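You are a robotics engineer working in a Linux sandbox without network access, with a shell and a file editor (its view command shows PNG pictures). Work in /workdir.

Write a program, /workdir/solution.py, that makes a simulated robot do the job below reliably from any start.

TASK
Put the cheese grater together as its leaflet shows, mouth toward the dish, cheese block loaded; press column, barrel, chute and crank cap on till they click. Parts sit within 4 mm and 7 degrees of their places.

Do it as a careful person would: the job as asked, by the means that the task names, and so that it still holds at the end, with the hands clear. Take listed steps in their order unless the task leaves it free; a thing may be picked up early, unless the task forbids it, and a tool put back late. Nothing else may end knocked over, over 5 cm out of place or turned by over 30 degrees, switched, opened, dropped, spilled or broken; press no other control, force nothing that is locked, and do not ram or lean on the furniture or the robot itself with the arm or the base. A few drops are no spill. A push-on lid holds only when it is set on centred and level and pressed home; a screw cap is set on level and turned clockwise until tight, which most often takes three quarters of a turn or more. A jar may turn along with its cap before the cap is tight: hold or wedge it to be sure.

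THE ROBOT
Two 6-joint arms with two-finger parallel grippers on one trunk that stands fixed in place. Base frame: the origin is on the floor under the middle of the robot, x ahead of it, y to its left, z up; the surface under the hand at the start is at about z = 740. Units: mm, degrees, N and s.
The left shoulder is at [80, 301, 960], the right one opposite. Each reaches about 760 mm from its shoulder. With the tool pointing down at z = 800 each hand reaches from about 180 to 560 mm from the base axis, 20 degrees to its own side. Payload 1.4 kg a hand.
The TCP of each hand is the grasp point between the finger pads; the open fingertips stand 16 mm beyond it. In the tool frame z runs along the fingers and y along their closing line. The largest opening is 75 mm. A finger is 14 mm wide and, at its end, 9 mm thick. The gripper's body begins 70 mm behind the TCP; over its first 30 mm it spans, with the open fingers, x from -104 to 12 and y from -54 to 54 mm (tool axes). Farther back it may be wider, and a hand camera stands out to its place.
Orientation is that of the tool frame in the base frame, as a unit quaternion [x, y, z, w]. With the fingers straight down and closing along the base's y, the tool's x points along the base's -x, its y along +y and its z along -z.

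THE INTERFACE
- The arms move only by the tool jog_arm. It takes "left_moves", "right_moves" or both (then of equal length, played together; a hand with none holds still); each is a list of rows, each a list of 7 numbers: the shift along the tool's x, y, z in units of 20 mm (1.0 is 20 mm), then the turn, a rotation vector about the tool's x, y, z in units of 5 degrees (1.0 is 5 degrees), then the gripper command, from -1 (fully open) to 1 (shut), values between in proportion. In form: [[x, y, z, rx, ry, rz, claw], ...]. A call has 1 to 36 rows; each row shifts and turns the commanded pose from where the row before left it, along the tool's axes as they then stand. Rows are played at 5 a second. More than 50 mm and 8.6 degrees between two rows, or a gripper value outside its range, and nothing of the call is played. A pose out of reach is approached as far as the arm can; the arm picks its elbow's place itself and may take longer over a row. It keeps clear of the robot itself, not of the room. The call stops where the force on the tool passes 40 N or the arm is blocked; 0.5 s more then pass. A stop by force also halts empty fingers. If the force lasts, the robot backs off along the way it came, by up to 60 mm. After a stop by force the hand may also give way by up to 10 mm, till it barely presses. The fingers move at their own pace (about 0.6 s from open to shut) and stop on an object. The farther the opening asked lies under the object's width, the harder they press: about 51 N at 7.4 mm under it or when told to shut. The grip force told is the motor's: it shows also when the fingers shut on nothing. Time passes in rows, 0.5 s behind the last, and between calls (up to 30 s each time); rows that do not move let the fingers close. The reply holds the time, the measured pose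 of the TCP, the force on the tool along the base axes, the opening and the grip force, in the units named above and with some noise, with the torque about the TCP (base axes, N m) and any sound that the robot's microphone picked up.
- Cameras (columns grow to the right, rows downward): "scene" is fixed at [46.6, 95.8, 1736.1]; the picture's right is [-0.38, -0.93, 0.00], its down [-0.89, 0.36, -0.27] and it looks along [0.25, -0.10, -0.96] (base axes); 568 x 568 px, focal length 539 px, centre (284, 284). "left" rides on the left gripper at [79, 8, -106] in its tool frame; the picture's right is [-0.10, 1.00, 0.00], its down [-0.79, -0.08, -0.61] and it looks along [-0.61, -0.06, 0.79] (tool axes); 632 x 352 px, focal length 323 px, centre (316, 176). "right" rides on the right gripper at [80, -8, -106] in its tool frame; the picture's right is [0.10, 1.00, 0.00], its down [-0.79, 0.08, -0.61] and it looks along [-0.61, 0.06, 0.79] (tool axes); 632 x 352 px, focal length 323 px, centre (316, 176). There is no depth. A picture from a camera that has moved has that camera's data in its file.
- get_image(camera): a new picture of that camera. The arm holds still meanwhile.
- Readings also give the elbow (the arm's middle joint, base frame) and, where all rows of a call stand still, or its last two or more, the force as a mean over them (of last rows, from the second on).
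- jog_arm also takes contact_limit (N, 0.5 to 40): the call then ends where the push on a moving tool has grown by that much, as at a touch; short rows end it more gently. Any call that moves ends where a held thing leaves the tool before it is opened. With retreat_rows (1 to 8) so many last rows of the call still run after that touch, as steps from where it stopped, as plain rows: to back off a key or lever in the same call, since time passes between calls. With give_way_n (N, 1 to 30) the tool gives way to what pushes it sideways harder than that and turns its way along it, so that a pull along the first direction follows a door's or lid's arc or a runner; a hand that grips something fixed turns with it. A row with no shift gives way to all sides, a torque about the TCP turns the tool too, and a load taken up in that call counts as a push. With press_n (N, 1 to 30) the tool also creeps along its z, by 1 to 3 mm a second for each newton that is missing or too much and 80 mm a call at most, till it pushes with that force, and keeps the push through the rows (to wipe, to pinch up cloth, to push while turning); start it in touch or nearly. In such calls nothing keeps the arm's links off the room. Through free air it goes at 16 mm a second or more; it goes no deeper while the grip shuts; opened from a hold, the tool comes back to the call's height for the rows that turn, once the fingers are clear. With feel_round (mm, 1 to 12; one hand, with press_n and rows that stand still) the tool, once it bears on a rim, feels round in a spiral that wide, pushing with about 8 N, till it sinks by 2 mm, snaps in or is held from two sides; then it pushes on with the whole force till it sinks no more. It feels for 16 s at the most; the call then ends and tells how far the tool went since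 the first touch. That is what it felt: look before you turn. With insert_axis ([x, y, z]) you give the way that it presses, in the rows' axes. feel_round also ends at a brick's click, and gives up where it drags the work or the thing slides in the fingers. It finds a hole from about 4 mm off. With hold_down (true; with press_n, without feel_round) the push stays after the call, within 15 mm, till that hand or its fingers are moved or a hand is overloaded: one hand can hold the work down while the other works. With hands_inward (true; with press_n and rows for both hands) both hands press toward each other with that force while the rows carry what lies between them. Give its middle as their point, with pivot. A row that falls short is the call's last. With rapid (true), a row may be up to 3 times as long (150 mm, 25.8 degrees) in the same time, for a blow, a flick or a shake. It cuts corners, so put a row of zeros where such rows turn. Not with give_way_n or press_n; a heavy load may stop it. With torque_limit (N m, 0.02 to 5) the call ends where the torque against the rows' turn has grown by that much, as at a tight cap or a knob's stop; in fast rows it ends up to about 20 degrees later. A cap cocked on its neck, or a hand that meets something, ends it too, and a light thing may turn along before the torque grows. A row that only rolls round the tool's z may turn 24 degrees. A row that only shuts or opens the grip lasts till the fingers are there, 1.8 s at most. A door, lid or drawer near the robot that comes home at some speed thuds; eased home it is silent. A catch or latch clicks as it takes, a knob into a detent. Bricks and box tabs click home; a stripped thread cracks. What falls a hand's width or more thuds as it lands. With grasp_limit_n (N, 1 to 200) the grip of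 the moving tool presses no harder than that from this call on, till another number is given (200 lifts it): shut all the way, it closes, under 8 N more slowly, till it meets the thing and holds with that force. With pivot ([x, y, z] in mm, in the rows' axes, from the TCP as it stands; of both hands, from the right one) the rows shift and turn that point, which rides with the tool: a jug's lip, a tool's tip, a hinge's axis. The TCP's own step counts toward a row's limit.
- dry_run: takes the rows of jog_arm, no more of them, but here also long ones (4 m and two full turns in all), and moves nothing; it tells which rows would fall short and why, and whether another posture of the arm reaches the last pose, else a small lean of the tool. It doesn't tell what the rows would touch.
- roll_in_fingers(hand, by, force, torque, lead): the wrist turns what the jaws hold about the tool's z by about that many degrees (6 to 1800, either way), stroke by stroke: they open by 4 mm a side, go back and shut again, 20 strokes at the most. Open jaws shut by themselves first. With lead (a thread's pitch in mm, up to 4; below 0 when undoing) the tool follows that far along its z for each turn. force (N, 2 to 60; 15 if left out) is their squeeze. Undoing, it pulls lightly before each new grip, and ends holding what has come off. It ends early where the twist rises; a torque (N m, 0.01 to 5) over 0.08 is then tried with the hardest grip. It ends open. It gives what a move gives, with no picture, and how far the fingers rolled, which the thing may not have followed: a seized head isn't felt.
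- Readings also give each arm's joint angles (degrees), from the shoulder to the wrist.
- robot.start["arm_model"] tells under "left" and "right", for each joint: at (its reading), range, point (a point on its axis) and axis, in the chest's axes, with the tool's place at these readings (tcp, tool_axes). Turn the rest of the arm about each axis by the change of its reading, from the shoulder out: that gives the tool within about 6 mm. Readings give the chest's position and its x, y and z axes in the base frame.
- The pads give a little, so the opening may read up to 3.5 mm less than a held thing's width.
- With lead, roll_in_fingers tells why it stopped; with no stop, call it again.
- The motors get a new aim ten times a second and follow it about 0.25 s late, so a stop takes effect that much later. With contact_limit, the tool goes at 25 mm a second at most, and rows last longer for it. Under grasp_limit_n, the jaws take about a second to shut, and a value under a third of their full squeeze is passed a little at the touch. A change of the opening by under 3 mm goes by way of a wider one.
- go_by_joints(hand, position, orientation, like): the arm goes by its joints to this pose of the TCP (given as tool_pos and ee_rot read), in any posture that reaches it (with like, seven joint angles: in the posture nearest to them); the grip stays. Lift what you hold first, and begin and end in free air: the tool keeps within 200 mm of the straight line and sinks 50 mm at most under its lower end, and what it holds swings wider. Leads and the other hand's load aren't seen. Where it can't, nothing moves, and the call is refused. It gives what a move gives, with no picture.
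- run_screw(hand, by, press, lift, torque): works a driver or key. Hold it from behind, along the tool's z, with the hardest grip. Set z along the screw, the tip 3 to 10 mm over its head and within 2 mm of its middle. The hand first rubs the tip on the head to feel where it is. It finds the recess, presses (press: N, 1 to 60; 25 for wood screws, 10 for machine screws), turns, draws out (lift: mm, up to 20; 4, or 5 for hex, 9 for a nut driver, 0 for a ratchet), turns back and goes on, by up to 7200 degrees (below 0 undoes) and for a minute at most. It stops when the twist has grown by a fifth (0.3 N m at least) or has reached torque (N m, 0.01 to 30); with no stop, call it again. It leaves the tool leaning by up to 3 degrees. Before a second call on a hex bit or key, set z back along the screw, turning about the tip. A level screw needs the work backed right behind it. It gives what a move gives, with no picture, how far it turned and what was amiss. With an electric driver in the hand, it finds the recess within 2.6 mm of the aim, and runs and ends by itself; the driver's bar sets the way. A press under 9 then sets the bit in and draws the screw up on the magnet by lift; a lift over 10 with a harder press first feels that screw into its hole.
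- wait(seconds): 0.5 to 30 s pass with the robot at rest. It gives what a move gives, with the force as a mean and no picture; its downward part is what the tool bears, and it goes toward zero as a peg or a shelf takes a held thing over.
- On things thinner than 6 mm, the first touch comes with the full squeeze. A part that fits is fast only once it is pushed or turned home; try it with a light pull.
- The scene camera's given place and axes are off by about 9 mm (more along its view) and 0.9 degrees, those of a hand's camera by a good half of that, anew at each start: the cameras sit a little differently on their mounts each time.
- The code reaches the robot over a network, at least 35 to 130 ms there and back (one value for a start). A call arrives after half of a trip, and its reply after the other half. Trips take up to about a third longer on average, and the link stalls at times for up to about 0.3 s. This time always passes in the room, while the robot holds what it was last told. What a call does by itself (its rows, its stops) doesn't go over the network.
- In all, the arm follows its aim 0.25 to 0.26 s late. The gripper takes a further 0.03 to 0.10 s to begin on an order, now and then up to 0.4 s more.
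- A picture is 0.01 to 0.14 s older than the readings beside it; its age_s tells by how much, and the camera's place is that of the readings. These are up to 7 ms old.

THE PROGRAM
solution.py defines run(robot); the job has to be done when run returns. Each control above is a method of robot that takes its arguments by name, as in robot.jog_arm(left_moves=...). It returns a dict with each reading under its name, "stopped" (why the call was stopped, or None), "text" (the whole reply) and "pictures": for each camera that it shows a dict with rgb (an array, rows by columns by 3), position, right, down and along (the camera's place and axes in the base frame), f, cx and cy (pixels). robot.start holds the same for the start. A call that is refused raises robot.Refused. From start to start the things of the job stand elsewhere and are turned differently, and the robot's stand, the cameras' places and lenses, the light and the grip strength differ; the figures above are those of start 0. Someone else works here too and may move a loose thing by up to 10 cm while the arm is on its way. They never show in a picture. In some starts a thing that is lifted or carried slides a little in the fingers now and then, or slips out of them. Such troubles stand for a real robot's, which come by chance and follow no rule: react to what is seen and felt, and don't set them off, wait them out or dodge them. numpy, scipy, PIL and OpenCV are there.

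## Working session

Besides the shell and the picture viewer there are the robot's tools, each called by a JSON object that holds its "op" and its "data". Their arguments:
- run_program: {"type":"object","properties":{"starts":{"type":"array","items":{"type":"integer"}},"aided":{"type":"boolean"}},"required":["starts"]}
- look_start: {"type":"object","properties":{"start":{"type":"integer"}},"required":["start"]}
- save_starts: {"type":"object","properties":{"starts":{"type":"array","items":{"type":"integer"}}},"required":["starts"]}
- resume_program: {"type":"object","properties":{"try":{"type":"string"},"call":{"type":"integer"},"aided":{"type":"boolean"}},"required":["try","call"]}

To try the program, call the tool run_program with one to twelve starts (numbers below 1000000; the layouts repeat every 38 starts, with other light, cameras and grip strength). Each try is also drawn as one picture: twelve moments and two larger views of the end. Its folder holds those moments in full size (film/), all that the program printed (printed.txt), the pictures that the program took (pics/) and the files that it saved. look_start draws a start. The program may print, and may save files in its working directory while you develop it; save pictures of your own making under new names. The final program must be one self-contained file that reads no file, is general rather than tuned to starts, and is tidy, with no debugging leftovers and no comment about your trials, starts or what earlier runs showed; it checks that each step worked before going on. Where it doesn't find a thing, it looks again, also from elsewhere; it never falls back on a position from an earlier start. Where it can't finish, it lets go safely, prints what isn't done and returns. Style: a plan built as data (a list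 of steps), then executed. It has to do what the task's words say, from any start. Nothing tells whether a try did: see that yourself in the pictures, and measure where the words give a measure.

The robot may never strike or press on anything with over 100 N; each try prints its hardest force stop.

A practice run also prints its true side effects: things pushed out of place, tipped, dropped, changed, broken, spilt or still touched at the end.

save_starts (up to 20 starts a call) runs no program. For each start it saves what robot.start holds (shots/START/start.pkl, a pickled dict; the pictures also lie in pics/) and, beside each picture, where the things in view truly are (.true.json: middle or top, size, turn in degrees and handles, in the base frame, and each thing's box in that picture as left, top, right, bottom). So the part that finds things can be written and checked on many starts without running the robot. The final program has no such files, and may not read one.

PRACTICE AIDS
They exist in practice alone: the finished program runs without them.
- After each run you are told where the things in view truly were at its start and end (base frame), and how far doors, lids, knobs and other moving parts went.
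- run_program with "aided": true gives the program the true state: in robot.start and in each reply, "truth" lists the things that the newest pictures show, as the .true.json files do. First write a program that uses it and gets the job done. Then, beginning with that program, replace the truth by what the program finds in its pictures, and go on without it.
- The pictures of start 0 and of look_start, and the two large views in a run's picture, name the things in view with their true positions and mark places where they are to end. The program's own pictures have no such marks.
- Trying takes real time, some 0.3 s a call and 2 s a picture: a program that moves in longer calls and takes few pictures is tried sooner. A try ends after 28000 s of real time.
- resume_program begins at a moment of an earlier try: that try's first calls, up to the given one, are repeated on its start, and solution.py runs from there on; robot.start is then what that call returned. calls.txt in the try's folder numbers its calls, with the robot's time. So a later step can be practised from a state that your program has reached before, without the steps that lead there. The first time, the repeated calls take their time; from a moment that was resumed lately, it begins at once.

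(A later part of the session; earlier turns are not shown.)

```bash
cd /workdir && cat src/c_parts.py src/e_belief.py src/f_scene.py src/h_grasps.py
```

```text
# ---------------------------------------------------------------- the parts
# Each has its origin in the middle of the face that it stands on.

WOOD, RED, YELLOW, PALE, DARK, BLUE = range(6)


def catalogue():
    s = {name: Shape() for name in
         ("foot", "dish", "column", "barrel", "drum", "crank", "cap", "chute", "cheese", "pusher", "hopper", "square")}
    s["foot"].prism([(85, 50, 0), (85, 50, 17.1)], bevel=2.7)
    s["foot"].prism([(11, 11, 17.1), (11, 11, 33.7), (9, 9, 35.7)], shift(45), bevel=0.3, stands=True)
    s["foot"].lathe([(35, 17.1), (29.8, 17.1), (29.8, 13.1), (0, 13.1)], shift(-35.5), rims=[1])
    s["dish"].lathe([(0, 0), (25.3, 0), (36, 34), (32.9, 34), (24.8, 4.8), (0, 4.8)], bevel=1.0,
                    bore=[(24.8, 4.8), (33.2, 35)])
    s["column"].prism([(17, 17, 0), (17, 17, 54)], bevel=0.7)
    s["column"].prism([(11, 11, 54), (11, 11, 67), (9, 9, 69)], bevel=0.3, stands=True)
    s["barrel"].lathe([(26.6, -27), (26.6, -32), (29.5, -32), (29.5, 32), (6.4, 32), (6.4, 28)],
                      shift(z=48) @ spin(Y, 90), bore=[(26.6, -33), (26.6, 28)])
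    s["barrel"].prism([(19.8, 16.9, 68), (19.8, 16.9, 86)], shift(4), hole=(16.8, 13.9), rims=[1])
    s["barrel"].prism([(16.7, 16.2, 0), (16.7, 16.2, 28)], shift(4), rims=[0])
    s["drum"].lathe([(21.7, 9), (21.7, 0), (27.2, 0), (27.2, 9.7), (0, 9.7)])
    s["drum"].lathe([(0, 9.7), (25, 9.7), (25, 64.1), (25, 66.5), (22.7, 68.8), (0, 68.8)], bevel=0.3, rims=[2, 3, 4])
    s["drum"].lathe([(0, 68.8), (6, 68.8), (6, 76.3), (0, 76.3)])
    s["drum"].lathe([(0, 76.3), (4, 76.3), (4, 85), (0, 85)], rims=[], smooth=[])
    s["square"].SPACING, s["cap"].SPACING = 0.8, 1.3
    s["square"].prism([(4, 4, 76.3), (4, 4, 85)], bevel=0.3, stands=True)
    s["drum"].lathe([(0, 85), (3.4, 85), (3.4, 96), (0, 96)], bevel=1.0, rims=[2])
    s["crank"].prism([(11, 11, 0), (11, 11, 9.9)], shift(-25.2), hole=(4.4, 4.4))
    s["crank"].prism([(25.5, 8.1, 0), (25.5, 8.1, 5.8)], shift(9.4), bevel=1.0)
    s["crank"].lathe([(0, 5.8), (5.3, 5.8), (10, 26.5), (8.5, 37.7), (0, 37.7)], shift(26.2), bevel=2.0, rims=[1, 3])
    s["cap"].lathe([(0, 0), (10.2, 0), (10.2, 14.7), (0, 14.7)], bevel=1.3)
    s["chute"].prism([(23.5, 20.4, 0), (23.5, 20.4, 42.8)], hole=(16.9, 13.9))
    s["cheese"].prism([(14.9, 11.9, 0), (14.9, 11.9, 35.9)], bevel=1.3)
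    s["pusher"].prism([(15.8, 13.1, 0), (15.8, 13.1, 51.3)], rims=[0])
    s["pusher"].prism([(21.8, 18.8, 50.3), (21.8, 18.8, 61.6)], bevel=3.2)
    s["hopper"].lathe([(0, 0), (55, 0), (79, 60), (75, 60), (50, 3), (0, 3)], rims=[2, 3], smooth=[], bore=[(50, 3), (75.5, 61)])
    s["hopper"].block(shift(112), (40, 14), (0, 70))
    s["hopper"].block(HERE, [92], (0, 40))
    return {name: shape.done() for name, shape in s.items()}


# For each: its colours, the main one first; a level ring (x, y, z, radius) that shows the main colour;
# the turn after which it looks the same; the share of its edges that a picture should bear out.
LOOKS = {
    "foot": ((DARK, PALE, BLUE), (0, 0, 17, 28), 360, 0.62),
    "hopper": ((PALE, WOOD, DARK, BLUE), (0, 0, 60, 0), 1, 0.55),
    "barrel": ((RED, DARK), (0, 0, 55, 22), 360, 0.58),
    "drum": ((PALE, WOOD, DARK), (0, 0, 69, 17), 1, 0.5),
    "dish": ((PALE, BLUE, DARK), (0, 0, 34, 22), 1, 0.55),
    "pusher": ((RED,), (0, 0, 58, 14), 180, 0.6),
    "chute": ((PALE, WOOD, DARK), (0, 0, 43, 19), 180, 0.58),
    "column": ((PALE, WOOD), (0, 0, 62, 8), 90, 0.48),
    "cheese": ((YELLOW,), (0, 0, 28, 8), 180, 0.67),
    "crank": ((RED, PALE), (26.2, 0, 30, 5), 360, 0.62),
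    "cap": ((RED,), (0, 0, 12, 6), 1, 0.65),
}

# A finger's outline in the tool frame, from its inner face outward: along its back, and along the far edge of its pad.
FINGER_BACK = np.array([[6.6, 2.1, 14], [7.25, 2.3, 10], [7.45, 3.2, 4], [7.43, 4.67, -4], [7.34, 6.05, -12],
                        [7.77, 8.59, -20], [7.71, 12.08, -28], [7.75, 15.36, -36], [7.73, 18.73, -44], [8.03, 21.7, -52]])
FINGER_EDGE = np.array([[-5.19, 0, 14], [-9.94, 0, 10], [-15.22, 0, 4], [-21.02, 0, -4], [-25.93, 0, -12],
                        [-31.13, 0, -20], [-36.29, 0, -28], [-41.76, 0, -36], [-47.76, 0, -44]])
FINGER_TIP = np.array([[5.3, 0.3, 16], [5.3, 1.7, 16]])


def both_fingers(points, gap):
    return [(points + Y * gap / 2) * (1, side, 1) for side in (1, -1)]


def finger_shape(gap):
    shape = Shape()
    for outline in (FINGER_BACK, FINGER_EDGE, FINGER_TIP):
        for points in both_fingers(outline, gap):
            for p, q in zip(points, points[1:]):
                shape.line(p, q, X, -Z, 0.0)
    shape.solid(grid((-9, -8), (0, 1), (-80, -79)))
    return shape.done()
# ---------------------------------------------------------------- what the robot believes

def spread(*deviations):
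    return np.diag(np.square(deviations, dtype=float))


class Belief:
    """A Kalman filter over the errors of the arms, the cameras' mounts and the poses of the things."""

    def __init__(self):
        self.members, self.cov = [], np.zeros((0, 0))

    def enrol(self, member, spreads):
        self.members.append(member)
        self.cov = block_diag(self.cov, spread(*spreads))
        return slice(len(self.cov) - len(spreads), len(self.cov))

    def dismiss(self, member):
        """Takes out the member that was enrolled last."""
        self.members.remove(member)
        self.cov = self.cov[:member.slot.start, :member.slot.start]

    def forget(self, slot, doubt, kept=0.0):
        """Keeps only a share of what is known of these entries, and adds doubt."""
        self.cov[slot] *= kept
        self.cov[:, slot] *= kept
        self.cov[slot, slot] += doubt

    def relation(self, viewer, body):
        """The pose of a body in the viewer's frame, and its rates by the entries of the filter."""
        seen_at = inv(viewer.world()) @ body.world()
        return seen_at, body.rates() - adjoint(inv(seen_at)) @ viewer.rates()

    def doubt(self, viewer, body):
        seen_at, rates = self.relation(viewer, body)
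        return seen_at, rates @ self.cov @ rates.T

    def learn(self, viewer, body, seen_at, information, pull=np.zeros(6)):
        change = np.zeros(len(self.cov))
        for _ in range(3):
            expected, rates = self.relation(viewer, body)
            link = self.cov @ rates.T
            gain = link @ inv(np.eye(6) + information @ rates @ link)
            step = gain @ (pull + information @ (to_step(inv(expected) @ seen_at) + rates @ change)) - change
            for member in self.members:
                member.nudge(step[member.slot])
            change += step
        self.cov -= gain @ information @ link.T
        self.cov = (self.cov + self.cov.T) / 2


class Body:
    """A thing with an uncertain pose: on the table, or borne by a hand or by another thing."""

    def __init__(self, belief):
        self.belief, self.bearer, self.local = belief, None, None
        self.slot = belief.enrol(self, np.ones(6))

    def put(self, bearer, local, doubt):
        self.bearer, self.local = bearer, local
        self.belief.forget(self.slot, doubt)

    def world(self):
        return self.bearer.world() @ self.local if self.bearer else self.local

    def rates(self):
        rates = adjoint(inv(self.local)) @ self.bearer.rates() if self.bearer else np.zeros((6, len(self.belief.cov)))
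        rates[:, self.slot] += np.eye(6)
        return rates

    def nudge(self, step):
        if self.local is not None:
            self.local = self.local @ from_step(step)


class Part(Body):
    def __init__(self, belief, name, shape):
        super().__init__(belief)
        self.name, self.shape = name, shape
        self.colours, self.mark, self.period, self.support = LOOKS[name]
        self.sightings = self.misses = 0

    def roll(self, degrees):
        """Turns the frame of a round part about its axis."""
        self.local = self.local @ spin(Z, degrees)
        into = adjoint(spin(Z, -degrees))
        self.belief.cov[self.slot] = into @ self.belief.cov[self.slot]
        self.belief.cov[:, self.slot] = self.belief.cov[:, self.slot] @ into.T

    def known(self):
        return self.local is not None and (not isinstance(self.bearer, Part) or self.bearer.known())

    def lay(self, there, distance, angle):
        """Puts it on the table, with doubt about its place and its turn."""
        into = adjoint(pose(rotation=there[:3, :3].T))
        self.put(None, there, into @ spread(distance, distance, 0.1, 0.1, 0.1, angle) @ into.T)


class Linkage:
    """Where a TCP truly is: the joints' readings, with the arm's stand, zeros, sag and play put right."""

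    STAND, ZEROS, SAG, PLAY = (slice(k, k + 6) for k in (0, 6, 12, 18))
    USUAL = np.r_[0, 0, -1, 0, -0.65, 0, np.zeros(6), 0, 0.045, 0.03, 0.37, 0.22, 0, np.zeros(6)]
    SPREADS = np.array([[10, 5, 3, 0.4, 0.6, 0.3], [0.6, 0.7, 0.7, 2.5, 2, 2.2],
                        [0.01, 0.05, 0.05, 0.22, 0.22, 0.01], [0.1, 0.1, 0.1, 0.2, 0.2, 0.2]]).ravel()
    LINK_WEIGHTS = ((1, (0, 0, 132), 14.4), (2, (-30, 0, 122), 9.6), (3, (0, 0, 37), 4.6), (5, (0, 0, 56), 9.8))

    def __init__(self, belief, side):
        self.belief, self.side = belief, side
        self.errors, self.q, self.load = self.USUAL.copy(), np.zeros(6), np.zeros(6)
        self.slot = belief.enrol(self, self.SPREADS)
        self.nudge(0)

    def nudge(self, step):
        self.errors += step
        self.stand = pose(shoulder(self.side)) @ from_step(self.errors[self.STAND]) @ pose(-shoulder(self.side))
        self.frames = self.frames_at(self.q)

    def moved_to(self, q):
        kept = np.exp(-np.abs(q - self.q).max() / 8)
        self.errors[self.PLAY] *= kept
        doubt = spread(*self.SPREADS[self.PLAY]) * (1 - kept ** 2)
        self.belief.forget(slice(self.slot.stop - 6, self.slot.stop), doubt, kept)
        self.q, self.load = q, self.load_at(q)
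        self.nudge(0)

    def load_at(self, q):
        """The torque of the arm's own weight about each joint, N m."""
        frames = np.array(linkage(self.side, q))
        axes = np.einsum("kij,kj->ki", frames[:6, :3, :3], joint_axes(self.side))
        torques = np.zeros(6)
        for link, middle, weight in self.LINK_WEIGHTS:
            levers = apply(frames[link], middle) - frames[:link + 1, :3, 3]
            torques[:link + 1] += np.sum(np.cross(Z, levers) * axes[:link + 1], 1) * weight / 1000
        return torques

    def bend(self, load):
        return self.errors[self.ZEROS] + self.errors[self.SAG] * load + self.errors[self.PLAY]

    def frames_at(self, q):
        return [self.stand @ frame for frame in linkage(self.side, q + self.bend(self.load))]

    def joints_at(self, T):
        """About what the joints read when the TCP truly is at T."""
        return joints_for(self.side, inv(self.stand) @ T) - self.bend(self.load)

    def reading_at(self, T):
        """What the TCP reads when it truly is at T."""
        q = self.joints_at(T)
        return linkage(self.side, q + self.bend(self.load) - self.bend(self.load_at(q)))[-1]

    def world(self):
        return self.frames[-1]

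    def rates(self):
        into = inv(self.world())
        joints = np.array([adjoint(into @ frame)[:, 3:] @ axis for frame, axis in zip(self.frames, joint_axes(self.side))]).T
        rates = np.zeros((6, len(self.belief.cov)))
        rates[:, self.slot] = np.c_[adjoint(into @ pose(shoulder(self.side))), joints, joints * self.load, joints]
        return rates
# ---------------------------------------------------------------- the scene

ROLLS = np.arange(-45, 45, 2.0)


class Scene:
    """Keeps track of the parts in the pictures of the hands' cameras."""

    def __init__(self):
        self.belief = Belief()
        shapes = catalogue()
        self.parts = {name: Part(self.belief, name, shapes[name]) for name in LOOKS}
        self.square, self.fallen = shapes["square"], set()

    def known(self):
        return [part for part in self.parts.values() if part.known()]

    def study(self, view, camera, seek=()):
        """Brings the belief up to date with one picture; gives the matches of the parts that it shows."""
        def others(part):
            seen = inv(camera.world())
            return [(other.shape, seen @ other.world()) for other in self.known() if other is not part] + view.screens

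        def extent(part):
            return len(Sighting(view, part.shape, inv(camera.world()) @ part.world(), reach=0).points)

        matches = {}
        for part in sorted(filter(extent, self.known()), key=extent, reverse=True):
            match = best_match(view, part.shape, *self.belief.doubt(camera, part), others(part))
            if match is None or match.count < (12 if part.bearer else 20):
                continue
            coloured = colours_fit(view, part, match.seen_at, others(part))[0] > 0.6
            if coloured and match.support > part.support - 0.1 and match.surprise < 30:
                self.belief.learn(camera, part, match.seen_at, *match.evidence())
                part.sightings, part.misses, matches[part.name] = part.sightings + 1, 0, match
            elif match.sighting.share > 0.6:
                part.misses += 1
                if part.bearer is None and (part.misses > 1 or part.sightings < 2 or not coloured):
                    part.local = None
        for part in self.parts.values():
            if part.local is None or part.name in seek:
                to_beat = matches[part.name].support + 0.04 if part.name in matches else 0
                match = self.find(view, camera, part, others(part), to_beat)
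                if match:
                    matches[part.name] = match
        return matches

    def square_scores(self, view, camera):
        """How well a picture bears out the edges of the drum's square, at each of ROLLS."""
        seen = inv(camera.world())
        others = [(part.shape, seen @ part.world()) for part in self.known()]
        nudges = np.c_[grid((-0.4, 0, 0.4), (-0.4, 0, 0.4)), np.zeros(9)]
        scores = np.zeros(len(ROLLS))
        for k, seen_at in enumerate(seen @ self.parts["drum"].world() @ spin(Z, ROLLS)):
            sighting = Sighting(view, self.square, seen_at, others, reach=0)
            if len(sighting.points) < 15:
                return 0 * scores
            strength = view.strength(view.project(apply(seen_at, sighting.points) + nudges[:, None]), sighting.normals)
            scores[k] = (strength / (strength + 0.04)).mean(1).max()
        return scores - np.median(scores)

    def find(self, view, camera, part, others, to_beat):
        """Searches the whole picture for a part that is on the table."""
        def allowed(spots):
            return spots[:, 1] < -120 if part.name == "hopper" else spots[:, 1] > -300

        trial, best = Part(self.belief, part.name, part.shape), None
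        for there in candidates(view, camera.world(), part, HERE, others, allowed):
            trial.lay(there, 5, 6)
            expected, doubt = self.belief.doubt(camera, trial)
            match = Match(view, part.shape, expected, doubt, expected, others)
            own, alike, wood = colours_fit(view, part, match.seen_at, others)
            sound = match.sighting.share > 0.65 and match.support > part.support and own > 0.7 and alike < 0.35 and wood > 0.3
            DEBUG(part.name, there, match, own, alike, wood, sound)  # dev
            if sound and (best is None or match.support > best[0].support):
                best = match, there
        self.belief.dismiss(trial)
        if best and best[0].support > to_beat:
            match, there = best
            part.lay(there, 10, 10)
            self.belief.learn(camera, part, match.seen_at, *match.evidence())
            part.sightings, part.misses = 1, 0
            return match
# ---------------------------------------------------------------- grasps

HOVER = 55.0


@dataclass
class Grip:
    """Fingers round `point`, closing along `across`, with the point `depth` beyond the TCP."""
    point: tuple
    across: np.ndarray
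    width: float
    depth: float = 0.0
    cost: float = 0.0


GRIPS = {
    "foot": [Grip((45, 0, 25), axis, 22, 9) for axis in (X, Y)],
    "dish": [Grip(tuple(31.4 * out + 24 * Z), 0.957 * out - 0.29 * Z, 4, 10) for out in spokes(12)],
    "column": [Grip((0, 0, z), axis, 34, 0, cost) for axis in (X, Y) for z, cost in ((38, 0), (22, 2))],
    "barrel": [Grip((4, 0, 52), Y, 59), Grip((4, 0, 80), Y, 33.8, 11, 6)],
    "drum": [Grip((0, 0, z), axis, width, depth) for axis in (X, Y) for z, width, depth in ((52, 50, 0), (5, 54.4, 8))],
    "flange": [Grip((0, 0, -9), Y, 47, 9)],
    "crank": [Grip((-25.2, 0, 7.5), Y, 22, 12)] + [Grip((26.2, 0, 27), out, 20, 6, 8) for out in spokes(12)[:6]],
    "cap": [Grip((0, 0, 8.5), out, 20.2, 12) for out in spokes(20)[:10]],
    "chute": [Grip((0, 0, 28), Y, 40.8), Grip((0, 0, 28), X, 47)],
    "cheese": [Grip((0, 0, z), axis, width, 10) for z in (6, 30) for axis, width in ((Y, 23.8), (X, 29.8))],
    "pusher": [Grip((0, 0, 54), Y, 37.6, 4), Grip((0, 0, 54), X, 43.6, 4), Grip((0, 0, 28), Y, 26.2, 8), Grip((0, 0, 28), X, 31.6, 8)],
}
TILTS = {"crank": (0, 15, -15, 30, -30, 37, -37, 44, -44), "cap": (0, 15, -15, 30, -30, 37, -37, 44, -44),
         "foot": (0, 15, -15, 30, -30), "drum": np.outer((1, -1), (10, 30, 54, 60, 90, 105, 120, 135, 150)).ravel()}


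class Grasps:
    """Every way of holding one part: the tool's poses in the part's frame."""

    def __init__(self, name, shape):
        rows = []
        for grip in GRIPS[name]:
            for across in (grip.across, -grip.across):
                down = unit(across * across[2] - Z)
                frame = pose(grip.point, np.c_[np.cross(across, down), across, down])
                for tilt in TILTS.get(name, range(-180, 180, 15)):
                    rows.append((frame @ spin(Y, tilt) @ shift(z=-grip.depth), grip.width, grip.cost))
        poses, widths, costs = map(np.array, zip(*rows))
        fits = shape.distance(apply(poses, PALM_BALLS[:, :3])) > PALM_BALLS[:, 3]
        fits = fits.all(1)
        if name != "dish":
            balls = np.array([carried(T, finger_balls(width)) for T, width in zip(poses, widths)])
            fits &= (shape.distance(balls[..., :3]) > balls[..., 3] - 1).all(1)
        else:
            fits &= poses[:, 2, 2] < -0.7
        self.poses, self.widths, self.costs = poses[fits], widths[fits], costs[fits]
        self.gaps = np.minimum(self.widths + 22, OPEN)
        self.fingers = np.array([np.vstack([finger_balls(gap), finger_balls(width)]) for gap, width in zip(self.gaps, self.widths)])

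    def rate(self, hand, space, places, away):
        """How well the hand can hold the part at each of its places with each grasp, and come and go along `away`."""
        tools = places[:, None] @ self.poses
        scores = np.full(tools.shape[:2], -np.inf)
        at, grasp = np.nonzero((apply(tools, PALM_BALLS[:, :3])[..., 2] > TABLE + PALM_BALLS[:, 3]).all(-1))
        if len(at):
            tools = tools[at, grasp]
            joints = hand.joints_at(np.stack([tools, pose(away) @ tools, tools @ shift(z=-HOVER)]))
            ease = leeway(joints).min(0)
            at, grasp, tools, joints, ease = at[ease > 4], grasp[ease > 4], tools[ease > 4], joints[:, ease > 4], ease[ease > 4]
        if len(at):
            fingers = self.fingers[grasp]
            tips = space.clearance(np.concatenate([apply(tools, fingers[..., :3]), fingers[..., 3:]], -1))
            body = space.clearance(arm_balls(hand.frames_at(joints), np.zeros((0, 4)))).min(0)
            score = np.minimum(ease, 18) + np.minimum(tips, 6) + 0.7 * np.minimum(body, 18) - self.costs[grasp]
            scores[at, grasp] = np.where((tips > 0.8) & (body > 2), score, -np.inf)
        return scores
```

```bash
cd /workdir && grep -v ' jog\|   held\|  step' runs/019*/log.txt | sed 's/| miss \[\] lost \[\]//; s/lost \[\]//; s/\([a-z]*:0\?\.[0-9]*\)\/[0-9]*\/[0-9]*/\1/g; s/\.0\([], ]\)/\1/g; s/:0\./:./g; s/ lag.*//' | cut -c1-190 | head -150
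```

```text
[474 0s] CHECKPOINT cap
[474 0s] CHOOSE cap [398.8 350.4 739.9] yaw 1 tilt 0  take 34 end 35 direct -inf stops 6 score 27
[479 606s] LOOK l cap:.79 
[486 613s] LOOK l cap:.69 
[494 620s] LOOK l cap:.85 
[497 625s] LOOK l foot:.54 dish:.72 cap:.84 
[503 631s]   slide l short 1.4 left 1.7 push 0 res 4.4 side [0.1 1.2 0. ] F [-4.1  1.4  4.4]
[504 632s]   slide l short 1.5 left 2 push 0 res 5.8 side [-0.2  2.2  0. ] F [ 4.1 -0.4  5.8]
[512 640s] LOOK l foot:.58 cap:.85 dish:.77 
[512 640s] CHOOSE cap [403.2  55.7 740. ] yaw 80 tilt 0 truth@512 [411, 57, 747] yaw 140 tilt 0 z [740, 755] take 35 end 35 direct 34 stops 1 score 34
[517 651s] LOOK r cap:.84 foot:.87 chute:.87 cheese:.85 
[522 655s] LOOK r foot:.85 cap:.89 
[530 663s] LOOK r foot:.81 chute:.83 cap:.87 column:.96 
[533 671s] LOOK r foot:.93 dish:.73 barrel:.80 crank:.76 column:.76 cap:.86 
[533 671s] backing [31.6]
[537 678s] LOOK l hopper:.73 chute:.81 barrel:.73 pusher:.79 drum:.77 foot:.90 dish:.67 
[544 686s]   slide l short -1.2 left -1.2 push 0 res 0.8 side [ 0.  -0.   0.3] F [ 1.5  0.8 -1.4]
[545 687s]   slide l short -1.5 left -1.5 push 0 res 1.3 side [ 0.6 -0.   1.3] F [-1.9  1.3  0.9]
[546 688s]   slide l short -2.2 left -1.9 push 1 res 4.6 side [1.3 0.  0.8] F [3.7 4.7 0. ]
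[547 689s]   slide l short -2.4 left -2.1 push 0 res 4.8 side [ 0.7 -0.   2.2] F [-4.1  4.7  0.8]
[548 690s]   slide l short -2.1 left -1.9 push 1 res 3.8 side [ 0.8 -0.   2.2] F [3.4 3.8 1.1]
[549 691s]   slide l short -2.1 left -2 push 1 res 3.3 side [ 0.8 -0.   2.2] F [ 2.1  3.3 -0.5]
[555 696s] LOOK r dish:.70 foot:.94 barrel:.75 crank:.75 column:.84 cap:.78 
[560 701s] PRESS lined cap left 11 [-0.3 -0.  11.   0.   0.3 -0.2] F [-0.4  0.7 -2.4] clicks 0 0
[561 702s]   slide r short 9.3 left 9.3 push 0 res 2.3 side [0.7 0.  0.4] F [-2.4 -2.4  1.7]
[562 703s]   slide r short 7.4 left 7.4 push 0 res 1.7 side [-0.7 -0.  -0.4] F [-2.4 -1.8  1. ]
[563 704s]   slide r short 4.7 left 4.8 push 0 res 3.4 side [-0.9 -0.  -0.4] F [-2.6 -3.5  0.7]
[564 705s]   slide r short 3 left 3 push 0 res 1.6 side [-0.1 -0.   0.1] F [ 0.5 -1.6  1.5]
[565 706s]   slide r short 1.1 left 1.6 push 0 res 5.7 side [-1.2 -0.   0.7] F [-2.8 -5.8  3.5]
[566 707s]   slide r short 0.3 left 1 push 0 res 7.2 side [-1.2 -0.   0.2] F [-2.1 -7.3  2.4]
[567 708s]   slide r short 0.3 left 0.5 push 0 res 4.4 side [-0.9 -0.   0.6] F [-0.4 -4.4  3.2]
[568 709s]   slide r short -0.5 left -0.5 push 1.5 res 2.5 side [-0.2 -0.   0.1] F [ 3.5 -2.4  0. ]
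[568 709s] PRESS engaged cap left -0.5 [-0.   0.2 -0.5  0.5  0.2  0.3] F [ 3.5 -2.4  0. ] clicks 0 0
[569 710s]   slide r short -1 left -0.6 push 2 res 5.4 side [-0.7 -0.   1. ] F [-3.8 -5.5  2.3]
[569 710s]   slide l short 0.7 left 0.7 push 2 res 0.9 side [-0.4 -0.   1.5] F [-2.3  0.9 -1.8]
[570 711s]   slide r short -1.7 left -1.3 push 3.5 res 5.3 side [-0.3 -0.   0.3] F [ 1.6 -5.3  0.8]
[570 711s]   slide l short -0.3 left 0 push 3.5 res 4.4 side [ 0.1 -0.   0.8] F [-1.8  4.4 -2.3]
[571 712s]   slide r short -2 left -1.3 push 5 res 6.8 side [0.1 0.  0.2] F [ 2.2 -6.7  2.3]
[571 712s]   slide l short -0.5 left 0.1 push 5 res 6.5 side [ 0.5 -0.   1.2] F [-3.1  6.4 -0.4]
[572 713s]    text: heard: snap
[572 713s]   slide r short -3.2 left -2 push 6.5 res 10 side [ 0.2  0.  -0.6] F [  0.1 -10.    1.2]
[572 713s]   slide l short -0.3 left 0.3 push 6.5 res 6.9 side [ 0.5 -0.   1.7] F [-0.4  6.9  1.6]
[574 715s] PRESS finished cap left -2.1 [ 0.1  0.4 -2.9 -0.  -0.   0.2] F [-2.3 -7.6  3.4] clicks 1 0
[574 715s] PRESS relaxed cap left -2.1 [ 0.1  0.4 -2.9 -0.  -0.   0.2] F [-2.3 -7.6  3.4] clicks 1 0
[582 724s] LOOK r dish:.72 barrel:.88 foot:.92 crank:.73 column:.79 cap:.82 
[582 724s] SEATED cap [ 0.1  0.4 -0.9  0.4 -0.9 -0. ] truth@582 [273, 8, 860] yaw 1 tilt 90 z [846, 875] | truth@582 [272, 55, 860] yaw -178 tilt 90 z [830, 891]
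[582 724s] CHECKPOINT chute
[582 724s] CHOOSE chute [286.5 -90.7 739.8] yaw 165 tilt 0 truth@582 [293, -88, 761] yaw 164 tilt 0 z [740, 783] take 34 end 35 direct 28 stops 1 score 28
[587 734s] LOOK r foot:.81 chute:.83 dish:.75 crank:.76 column:.87 barrel:.82 cap:.74 cheese:.62 
[592 739s] LOOK r foot:.77 chute:.76 crank:.75 column:.94 barrel:.76 cheese:.66 
[604 752s] LOOK r foot:.84 chute:.78 dish:.56 barrel:.84 
[607 758s] LOOK r pusher:.76 barrel:.77 chute:.71 drum:.85 
[612 762s] LOOK r pusher:.80 barrel:.74 drum:.79 chute:.75 cap:.72 crank:.56 
[614 765s] PRESS lined chute left 10.9 [-0.2 -0.1 10.9 -0.2  0.  -0.4] F [ 1.6  2.2 -0.2] clicks 1 0
[615 766s]   slide r short 10 left 10 push 0 res 2 side [ 0.2 -0.   0. ] F [1.3 4.4 2. ]
[616 767s]   slide r short 8.8 left 8.8 push 0 res 1.9 side [-0.4  0.  -0. ] F [ 0.3 -1.4  1.9]
[617 768s]   slide r short 8.4 left 8.5 push 0 res 2.9 side [-2.   0.6 -0. ] F [-1.1 -1.1  2.9]
[618 769s]   slide r short 6.1 left 6.1 push 1.5 res 1.8 side [-1.5  0.1 -0. ] F [-1.  -0.1  1.8]
[619 770s]   slide r short 4.7 left 4.7 push 0.5 res 0.8 side [0.1 0.5 0. ] F [2.5 2.6 0.8]
[620 771s]   slide r short 3.4 left 3.4 push 0 res 0 side [-0.8  0.5  0. ] F [-1.8 -4.6  0. ]
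[621 772s]    text: heard: snap
[621 772s]   slide r short 3.1 left 3.2 push 0 res 3.1 side [-0.3  0.9  0. ] F [0.4 1.8 3.1]
[621 772s] PRESS engaged chute left 3.2 [-0.9 -0.3  3.1 -0.2  0.2 -0. ] F [0.4 1.8 3.1] clicks 2 0
[622 773s]   slide r short 2.2 left 2.7 push 1.5 res 5.7 side [-0.6  1.3  0. ] F [-0.6 -1.9  5.7]
[623 774s]   slide r short 2.4 left 3.3 push 0.5 res 8.7 side [0.3 0.7 0. ] F [0.5 2.6 8.7]
[624 775s]   slide r short 2.1 left 2.9 push 2.1 res 7.5 side [-0.1  0.9  0. ] F [-2.2 -3.9  7.5]
[625 776s]   slide r short 1.8 left 2.7 push 3.9 res 8.8 side [-0.5  1.5  0. ] F [-2.5 -2.5  8.8]
[626 777s]   slide r short 1.6 left 3.7 push 6 res 16.3 side [0.1 1.9 0. ] F [ 0.6  1.5 16.3]
[627 778s]   slide r short 1.2 left 3.3 push 8.4 res 16.2 side [-0.1  1.9  0. ] F [-0.7  0.8 16.2]
[628 779s]   slide r short 0.7 left 3.5 push 11.1 res 21 side [1.  1.8 0. ] F [-0.3  1.2 21. ]
[629 780s]   slide r short 0.1 left 3.2 push 14.3 res 22.6 side [-0.   2.4  0. ] F [-1.7 -2.5 22.6]
[630 781s]   slide r short -0.1 left 3 push 13.3 res 23.1 side [1.1 2.2 0. ] F [-1.8 -0.7 23.1]
[631 782s]   slide r short -2.2 left 0.9 push 16.8 res 23.3 side [0.4 3.4 0. ] F [-2.  -1.8 23.3]
[632 783s]   slide r short -3.1 left 0.4 push 15.8 res 26.4 side [0.7 4.6 0. ] F [-1.  -0.1 26.4]
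[633 784s]   slide r short -3.7 left -0.2 push 14.8 res 26.1 side [1.  4.2 0. ] F [-1.7 -1.6 26.1]
[634 785s]   slide r short -3.8 left -0.3 push 13.8 res 25.7 side [0.6 4.4 0. ] F [-0.7 -0.4 25.7]
[635 786s]   slide r short -5.8 left -2.4 push 17.3 res 25.1 side [0.8 4.7 0. ] F [-2.1 -2.2 25.1]
[636 787s]   slide r short -6 left -2.1 push 16.3 res 28.3 side [0.6 4.6 0. ] F [-1.9 -2.3 28.3]
[637 788s]   slide r short -6.7 left -2.4 push 20.3 res 31.1 side [0.4 5.2 0. ] F [-1.5 -0.7 31.1]
[638 789s]   slide r short -6.7 left -2.4 push 19.3 res 31.1 side [0.1 5.  0. ] F [-1.4 -0.4 31.1]
[639 790s]   slide r short -7.2 left -2.6 push 23.7 res 33.3 side [0.4 4.7 0. ] F [-2.5 -2.7 33.3]
[639 790s] PRESS finished chute left -2.6 [-4.7  0.5 -7.2 -0.3  1.3  0.2] F [-2.5 -2.7 33.3] clicks 2 0
[642 793s] PRESS relaxed chute left 2.4 [-0.7 -3.   2.4 -1.5  0.3  0.3] F [-2.5 -4.4  2.3] clicks 2 0
[648 798s] LOOK r chute:.77 pusher:.78 barrel:.80 drum:.71 cap:.90 crank:.78 
[648 798s] SEATED chute [-0.3 -0.4  3.3  1.   0.7  0.7] truth@648 [272, 56, 914] yaw 93 tilt 0 z [892, 935] | truth@648 [272, 60, 856] yaw -88 tilt 0 z [813, 899]
[648 798s] CHECKPOINT cheese
[648 798s] CHOOSE cheese [ 304.5 -157.7  739.9] yaw 78 tilt 0 truth@648 [311, -155, 758] yaw 77 tilt 0 z [740, 776] take 37 end 32 direct 32 stops 1 score 32
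[653 809s] LOOK l hopper:.60 cheese:.76 
[658 814s] LOOK l hopper:.78 cheese:.82 
[669 826s] LOOK l hopper:.60 cheese:.88 
[672 831s] LOOK l hopper:.74 pusher:.78 barrel:.89 cheese:.73 
[676 834s] LOOK l hopper:.72 pusher:.78 chute:.82 cheese:.68 
[679 838s] PRESS lined cheese left 48 [ 0.1  0.2 48.  -0.1  0.4 -0.4] F [ 2.8 -1.8  0.6] clicks 2 0
[680 839s]   slide l short 47.8 left 47.8 push 0 res -1.9 side [ 0.6  1.4 -0. ] F [-3.6  2.3 -1.9]
[681 840s]   slide l short 46.1 left 46.1 push 1.5 res -0.3 side [ 0.7 -1.7  0. ] F [-0.5  0.9 -0.3]
[682 841s]   slide l short 44.4 left 44.4 push 0.5 res 0.4 side [ 0.4  0.  -0. ] F [ 1.7 -0.2  0.4]
[683 842s]   slide l short 43.4 left 43.4 push 0 res 0.7 side [ 0.1  0.7 -0. ] F [ 0.  -0.4  0.7]
[684 843s]   slide l short 42.2 left 42.2 push 0 res 1.4 side [ 0.1  1.2 -0. ] F [ 0.2 -0.2  1.4]
[685 844s]   slide l short 39.9 left 39.9 push 0 res 0.9 side [-0.2  0.2  0. ] F [ 1.9 -1.4  0.9]
[686 845s]   slide l short 35.8 left 35.8 push 0 res 1.2 side [-0.1  1.1 -0. ] F [ 1.7 -0.7  1.2]
[687 846s]   slide l short 32.7 left 32.7 push 0 res 1.3 side [ 2.  -0.5 -0. ] F [-0.3  1.   1.3]
[688 847s]   slide l short 29.4 left 29.4 push 0 res 1.3 side [-0.5  0.8 -0. ] F [ 1.5 -0.4  1.3]
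[689 848s]   slide l short 26.3 left 26.3 push 0 res 1.2 side [-0.4  1.2 -0. ] F [ 0.4 -0.7  1.2]
[690 849s]   slide l short 25.2 left 25.8 push 0 res 6.4 side [-1.6  1.1  0. ] F [1.2 0.2 6.4]
[691 850s]   slide l short 24.8 left 26 push 1.5 res 10.5 side [-0.5  1.6 -0. ] F [ 2.1  1.1 10.5]
[691 850s] PRESS engaged cheese left 26 [-1.6 -0.4 24.8 -0.8  0.7 -0.4] F [ 2.1  1.1 10.5] clicks 2 0
[691 850s] PRESS finished cheese left 26 [-1.6 -0.4 24.8 -0.8  0.7 -0.4] F [ 2.1  1.1 10.5] clicks 2 0
[693 852s] PRESS relaxed cheese left 25.6 [-2.4 -0.2 25.6 -0.8  0.9 -0.3] F [-2.6  3.1  1.4] clicks 2 0
[699 857s] LOOK l hopper:.74 pusher:.80 chute:.86 barrel:.91 cheese:.59 
[699 857s] SEATED cheese [ 0.7  0.4 -2.9 -0.1  0.5  0.1] truth@699 [273, 56, 903] yaw 94 tilt 2 z [884, 921] | truth@699 [272, 56, 914] yaw 93 tilt 0 z [892, 935]
[699 857s] CHECKPOINT pusher
[699 857s] CHOOSE pusher [ 512.2 -130.6  740.2] yaw 16 tilt 0 truth@699 [517, -130, 771] yaw 15 tilt 0 z [740, 802] take 37 end 37 direct 37 stops 1 score 37
[704 867s] LOOK r pusher:.81 
[709 872s] LOOK r pusher:.76 
[721 884s] LOOK r pusher:.79 
[724 889s] LOOK r pusher:.68 chute:.79 cheese:.64 
[728 893s] LOOK r chute:.92 pusher:.66 
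[732 897s] PRESS lined pusher left 12.4 [-0.2  0.2 12.4  0.1 -0.   0.2] F [2.5 4.6 1.5] clicks 2 0
[733 898s]   slide r short 12.4 left 12.4 push 0 res 0.4 side [-1.5 -2.   0. ] F [1.3 2.4 0.4]
[734 899s]   slide r short 11 left 11 push 1.5 res -0.5 side [-0.4 -0.1  0. ] F [ 2.2  4.2 -0.5]
[735 900s]   slide r short 8.7 left 8.7 push 0.5 res -2.6 side [ 1.5  0.4 -0. ] F [-0.6 -0.4 -2.6]
[736 901s]   slide r short 8.5 left 8.5 push 0 res 1.5 side [-1.2 -1.2  0. ] F [3.6 4.7 1.5]
[737 902s]   slide r short 5.9 left 5.9 push 1.5 res -0.6 side [ 1.8  0.5 -0. ] F [ 0.8  1.1 -0.6]
[738 904s]   slide r short 7.1 left 7.1 push 0.5 res -3.3 side [ 0.5 -0.1 -0. ] F [-3.1 -4.3 -3.3]
[739 904s]   slide r short 4.2 left 4.2 push 1.5 res -2.7 side [ 1.3  0.5 -0. ] F [-2.3 -4.  -2.7]
[740 905s]   slide r short 2.6 left 2.6 push 0.5 res 1.1 side [-0.5 -0.6  0. ] F [1.2 1.7 1.1]
[741 906s]   slide r short 1.3 left 1.3 push 0 res 1.3 side [ 0.6 -1.2 -0. ] F [1.3 0.7 1.3]
[742 907s]   slide r short -0.2 left -0.2 push 0 res 0.7 side [-0.9 -0.4  0. ] F [1.5 2.8 0.7]
[742 907s] PRESS engaged pusher left -0.2 [ 0.4 -0.9 -0.2 -0.2 -0.2  0.3] F [1.5 2.8 0.7] clicks 2 0
[743 908s]   slide r short -0.8 left -0.8 push 0 res 0.9 side [-0.4 -0.5  0. ] F [0.8 1.6 0.9]
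[744 909s]   slide r short -3.8 left -3.8 push 1.5 res 1.5 side [ 1.3  0.8 -0. ] F [2.2 2.5 1.5]
[744 909s] PRESS finished pusher left -3.8 [-0.7  1.3 -3.8 -0.1  0.2  0.4] F [2.2 2.5 1.5] clicks 2 0
[745 910s] PRESS relaxed pusher left -3.6 [-0.4  1.4 -3.6 -0.1  0.1  0.4] F [-0.9 -0.8 -1.5] clicks 2 0
[751 916s] LOOK r chute:.87 pusher:.77 
[751 916s] SEATED pusher [-1.  -1.  -4.3  1.3  0.8 -0.7] truth@751 [274, 55, 952] yaw 93 tilt 3 z [920, 984] | truth@751 [272, 56, 914] yaw 93 tilt 0 z [892, 935]
[751 916s] CHECKPOINT end
```

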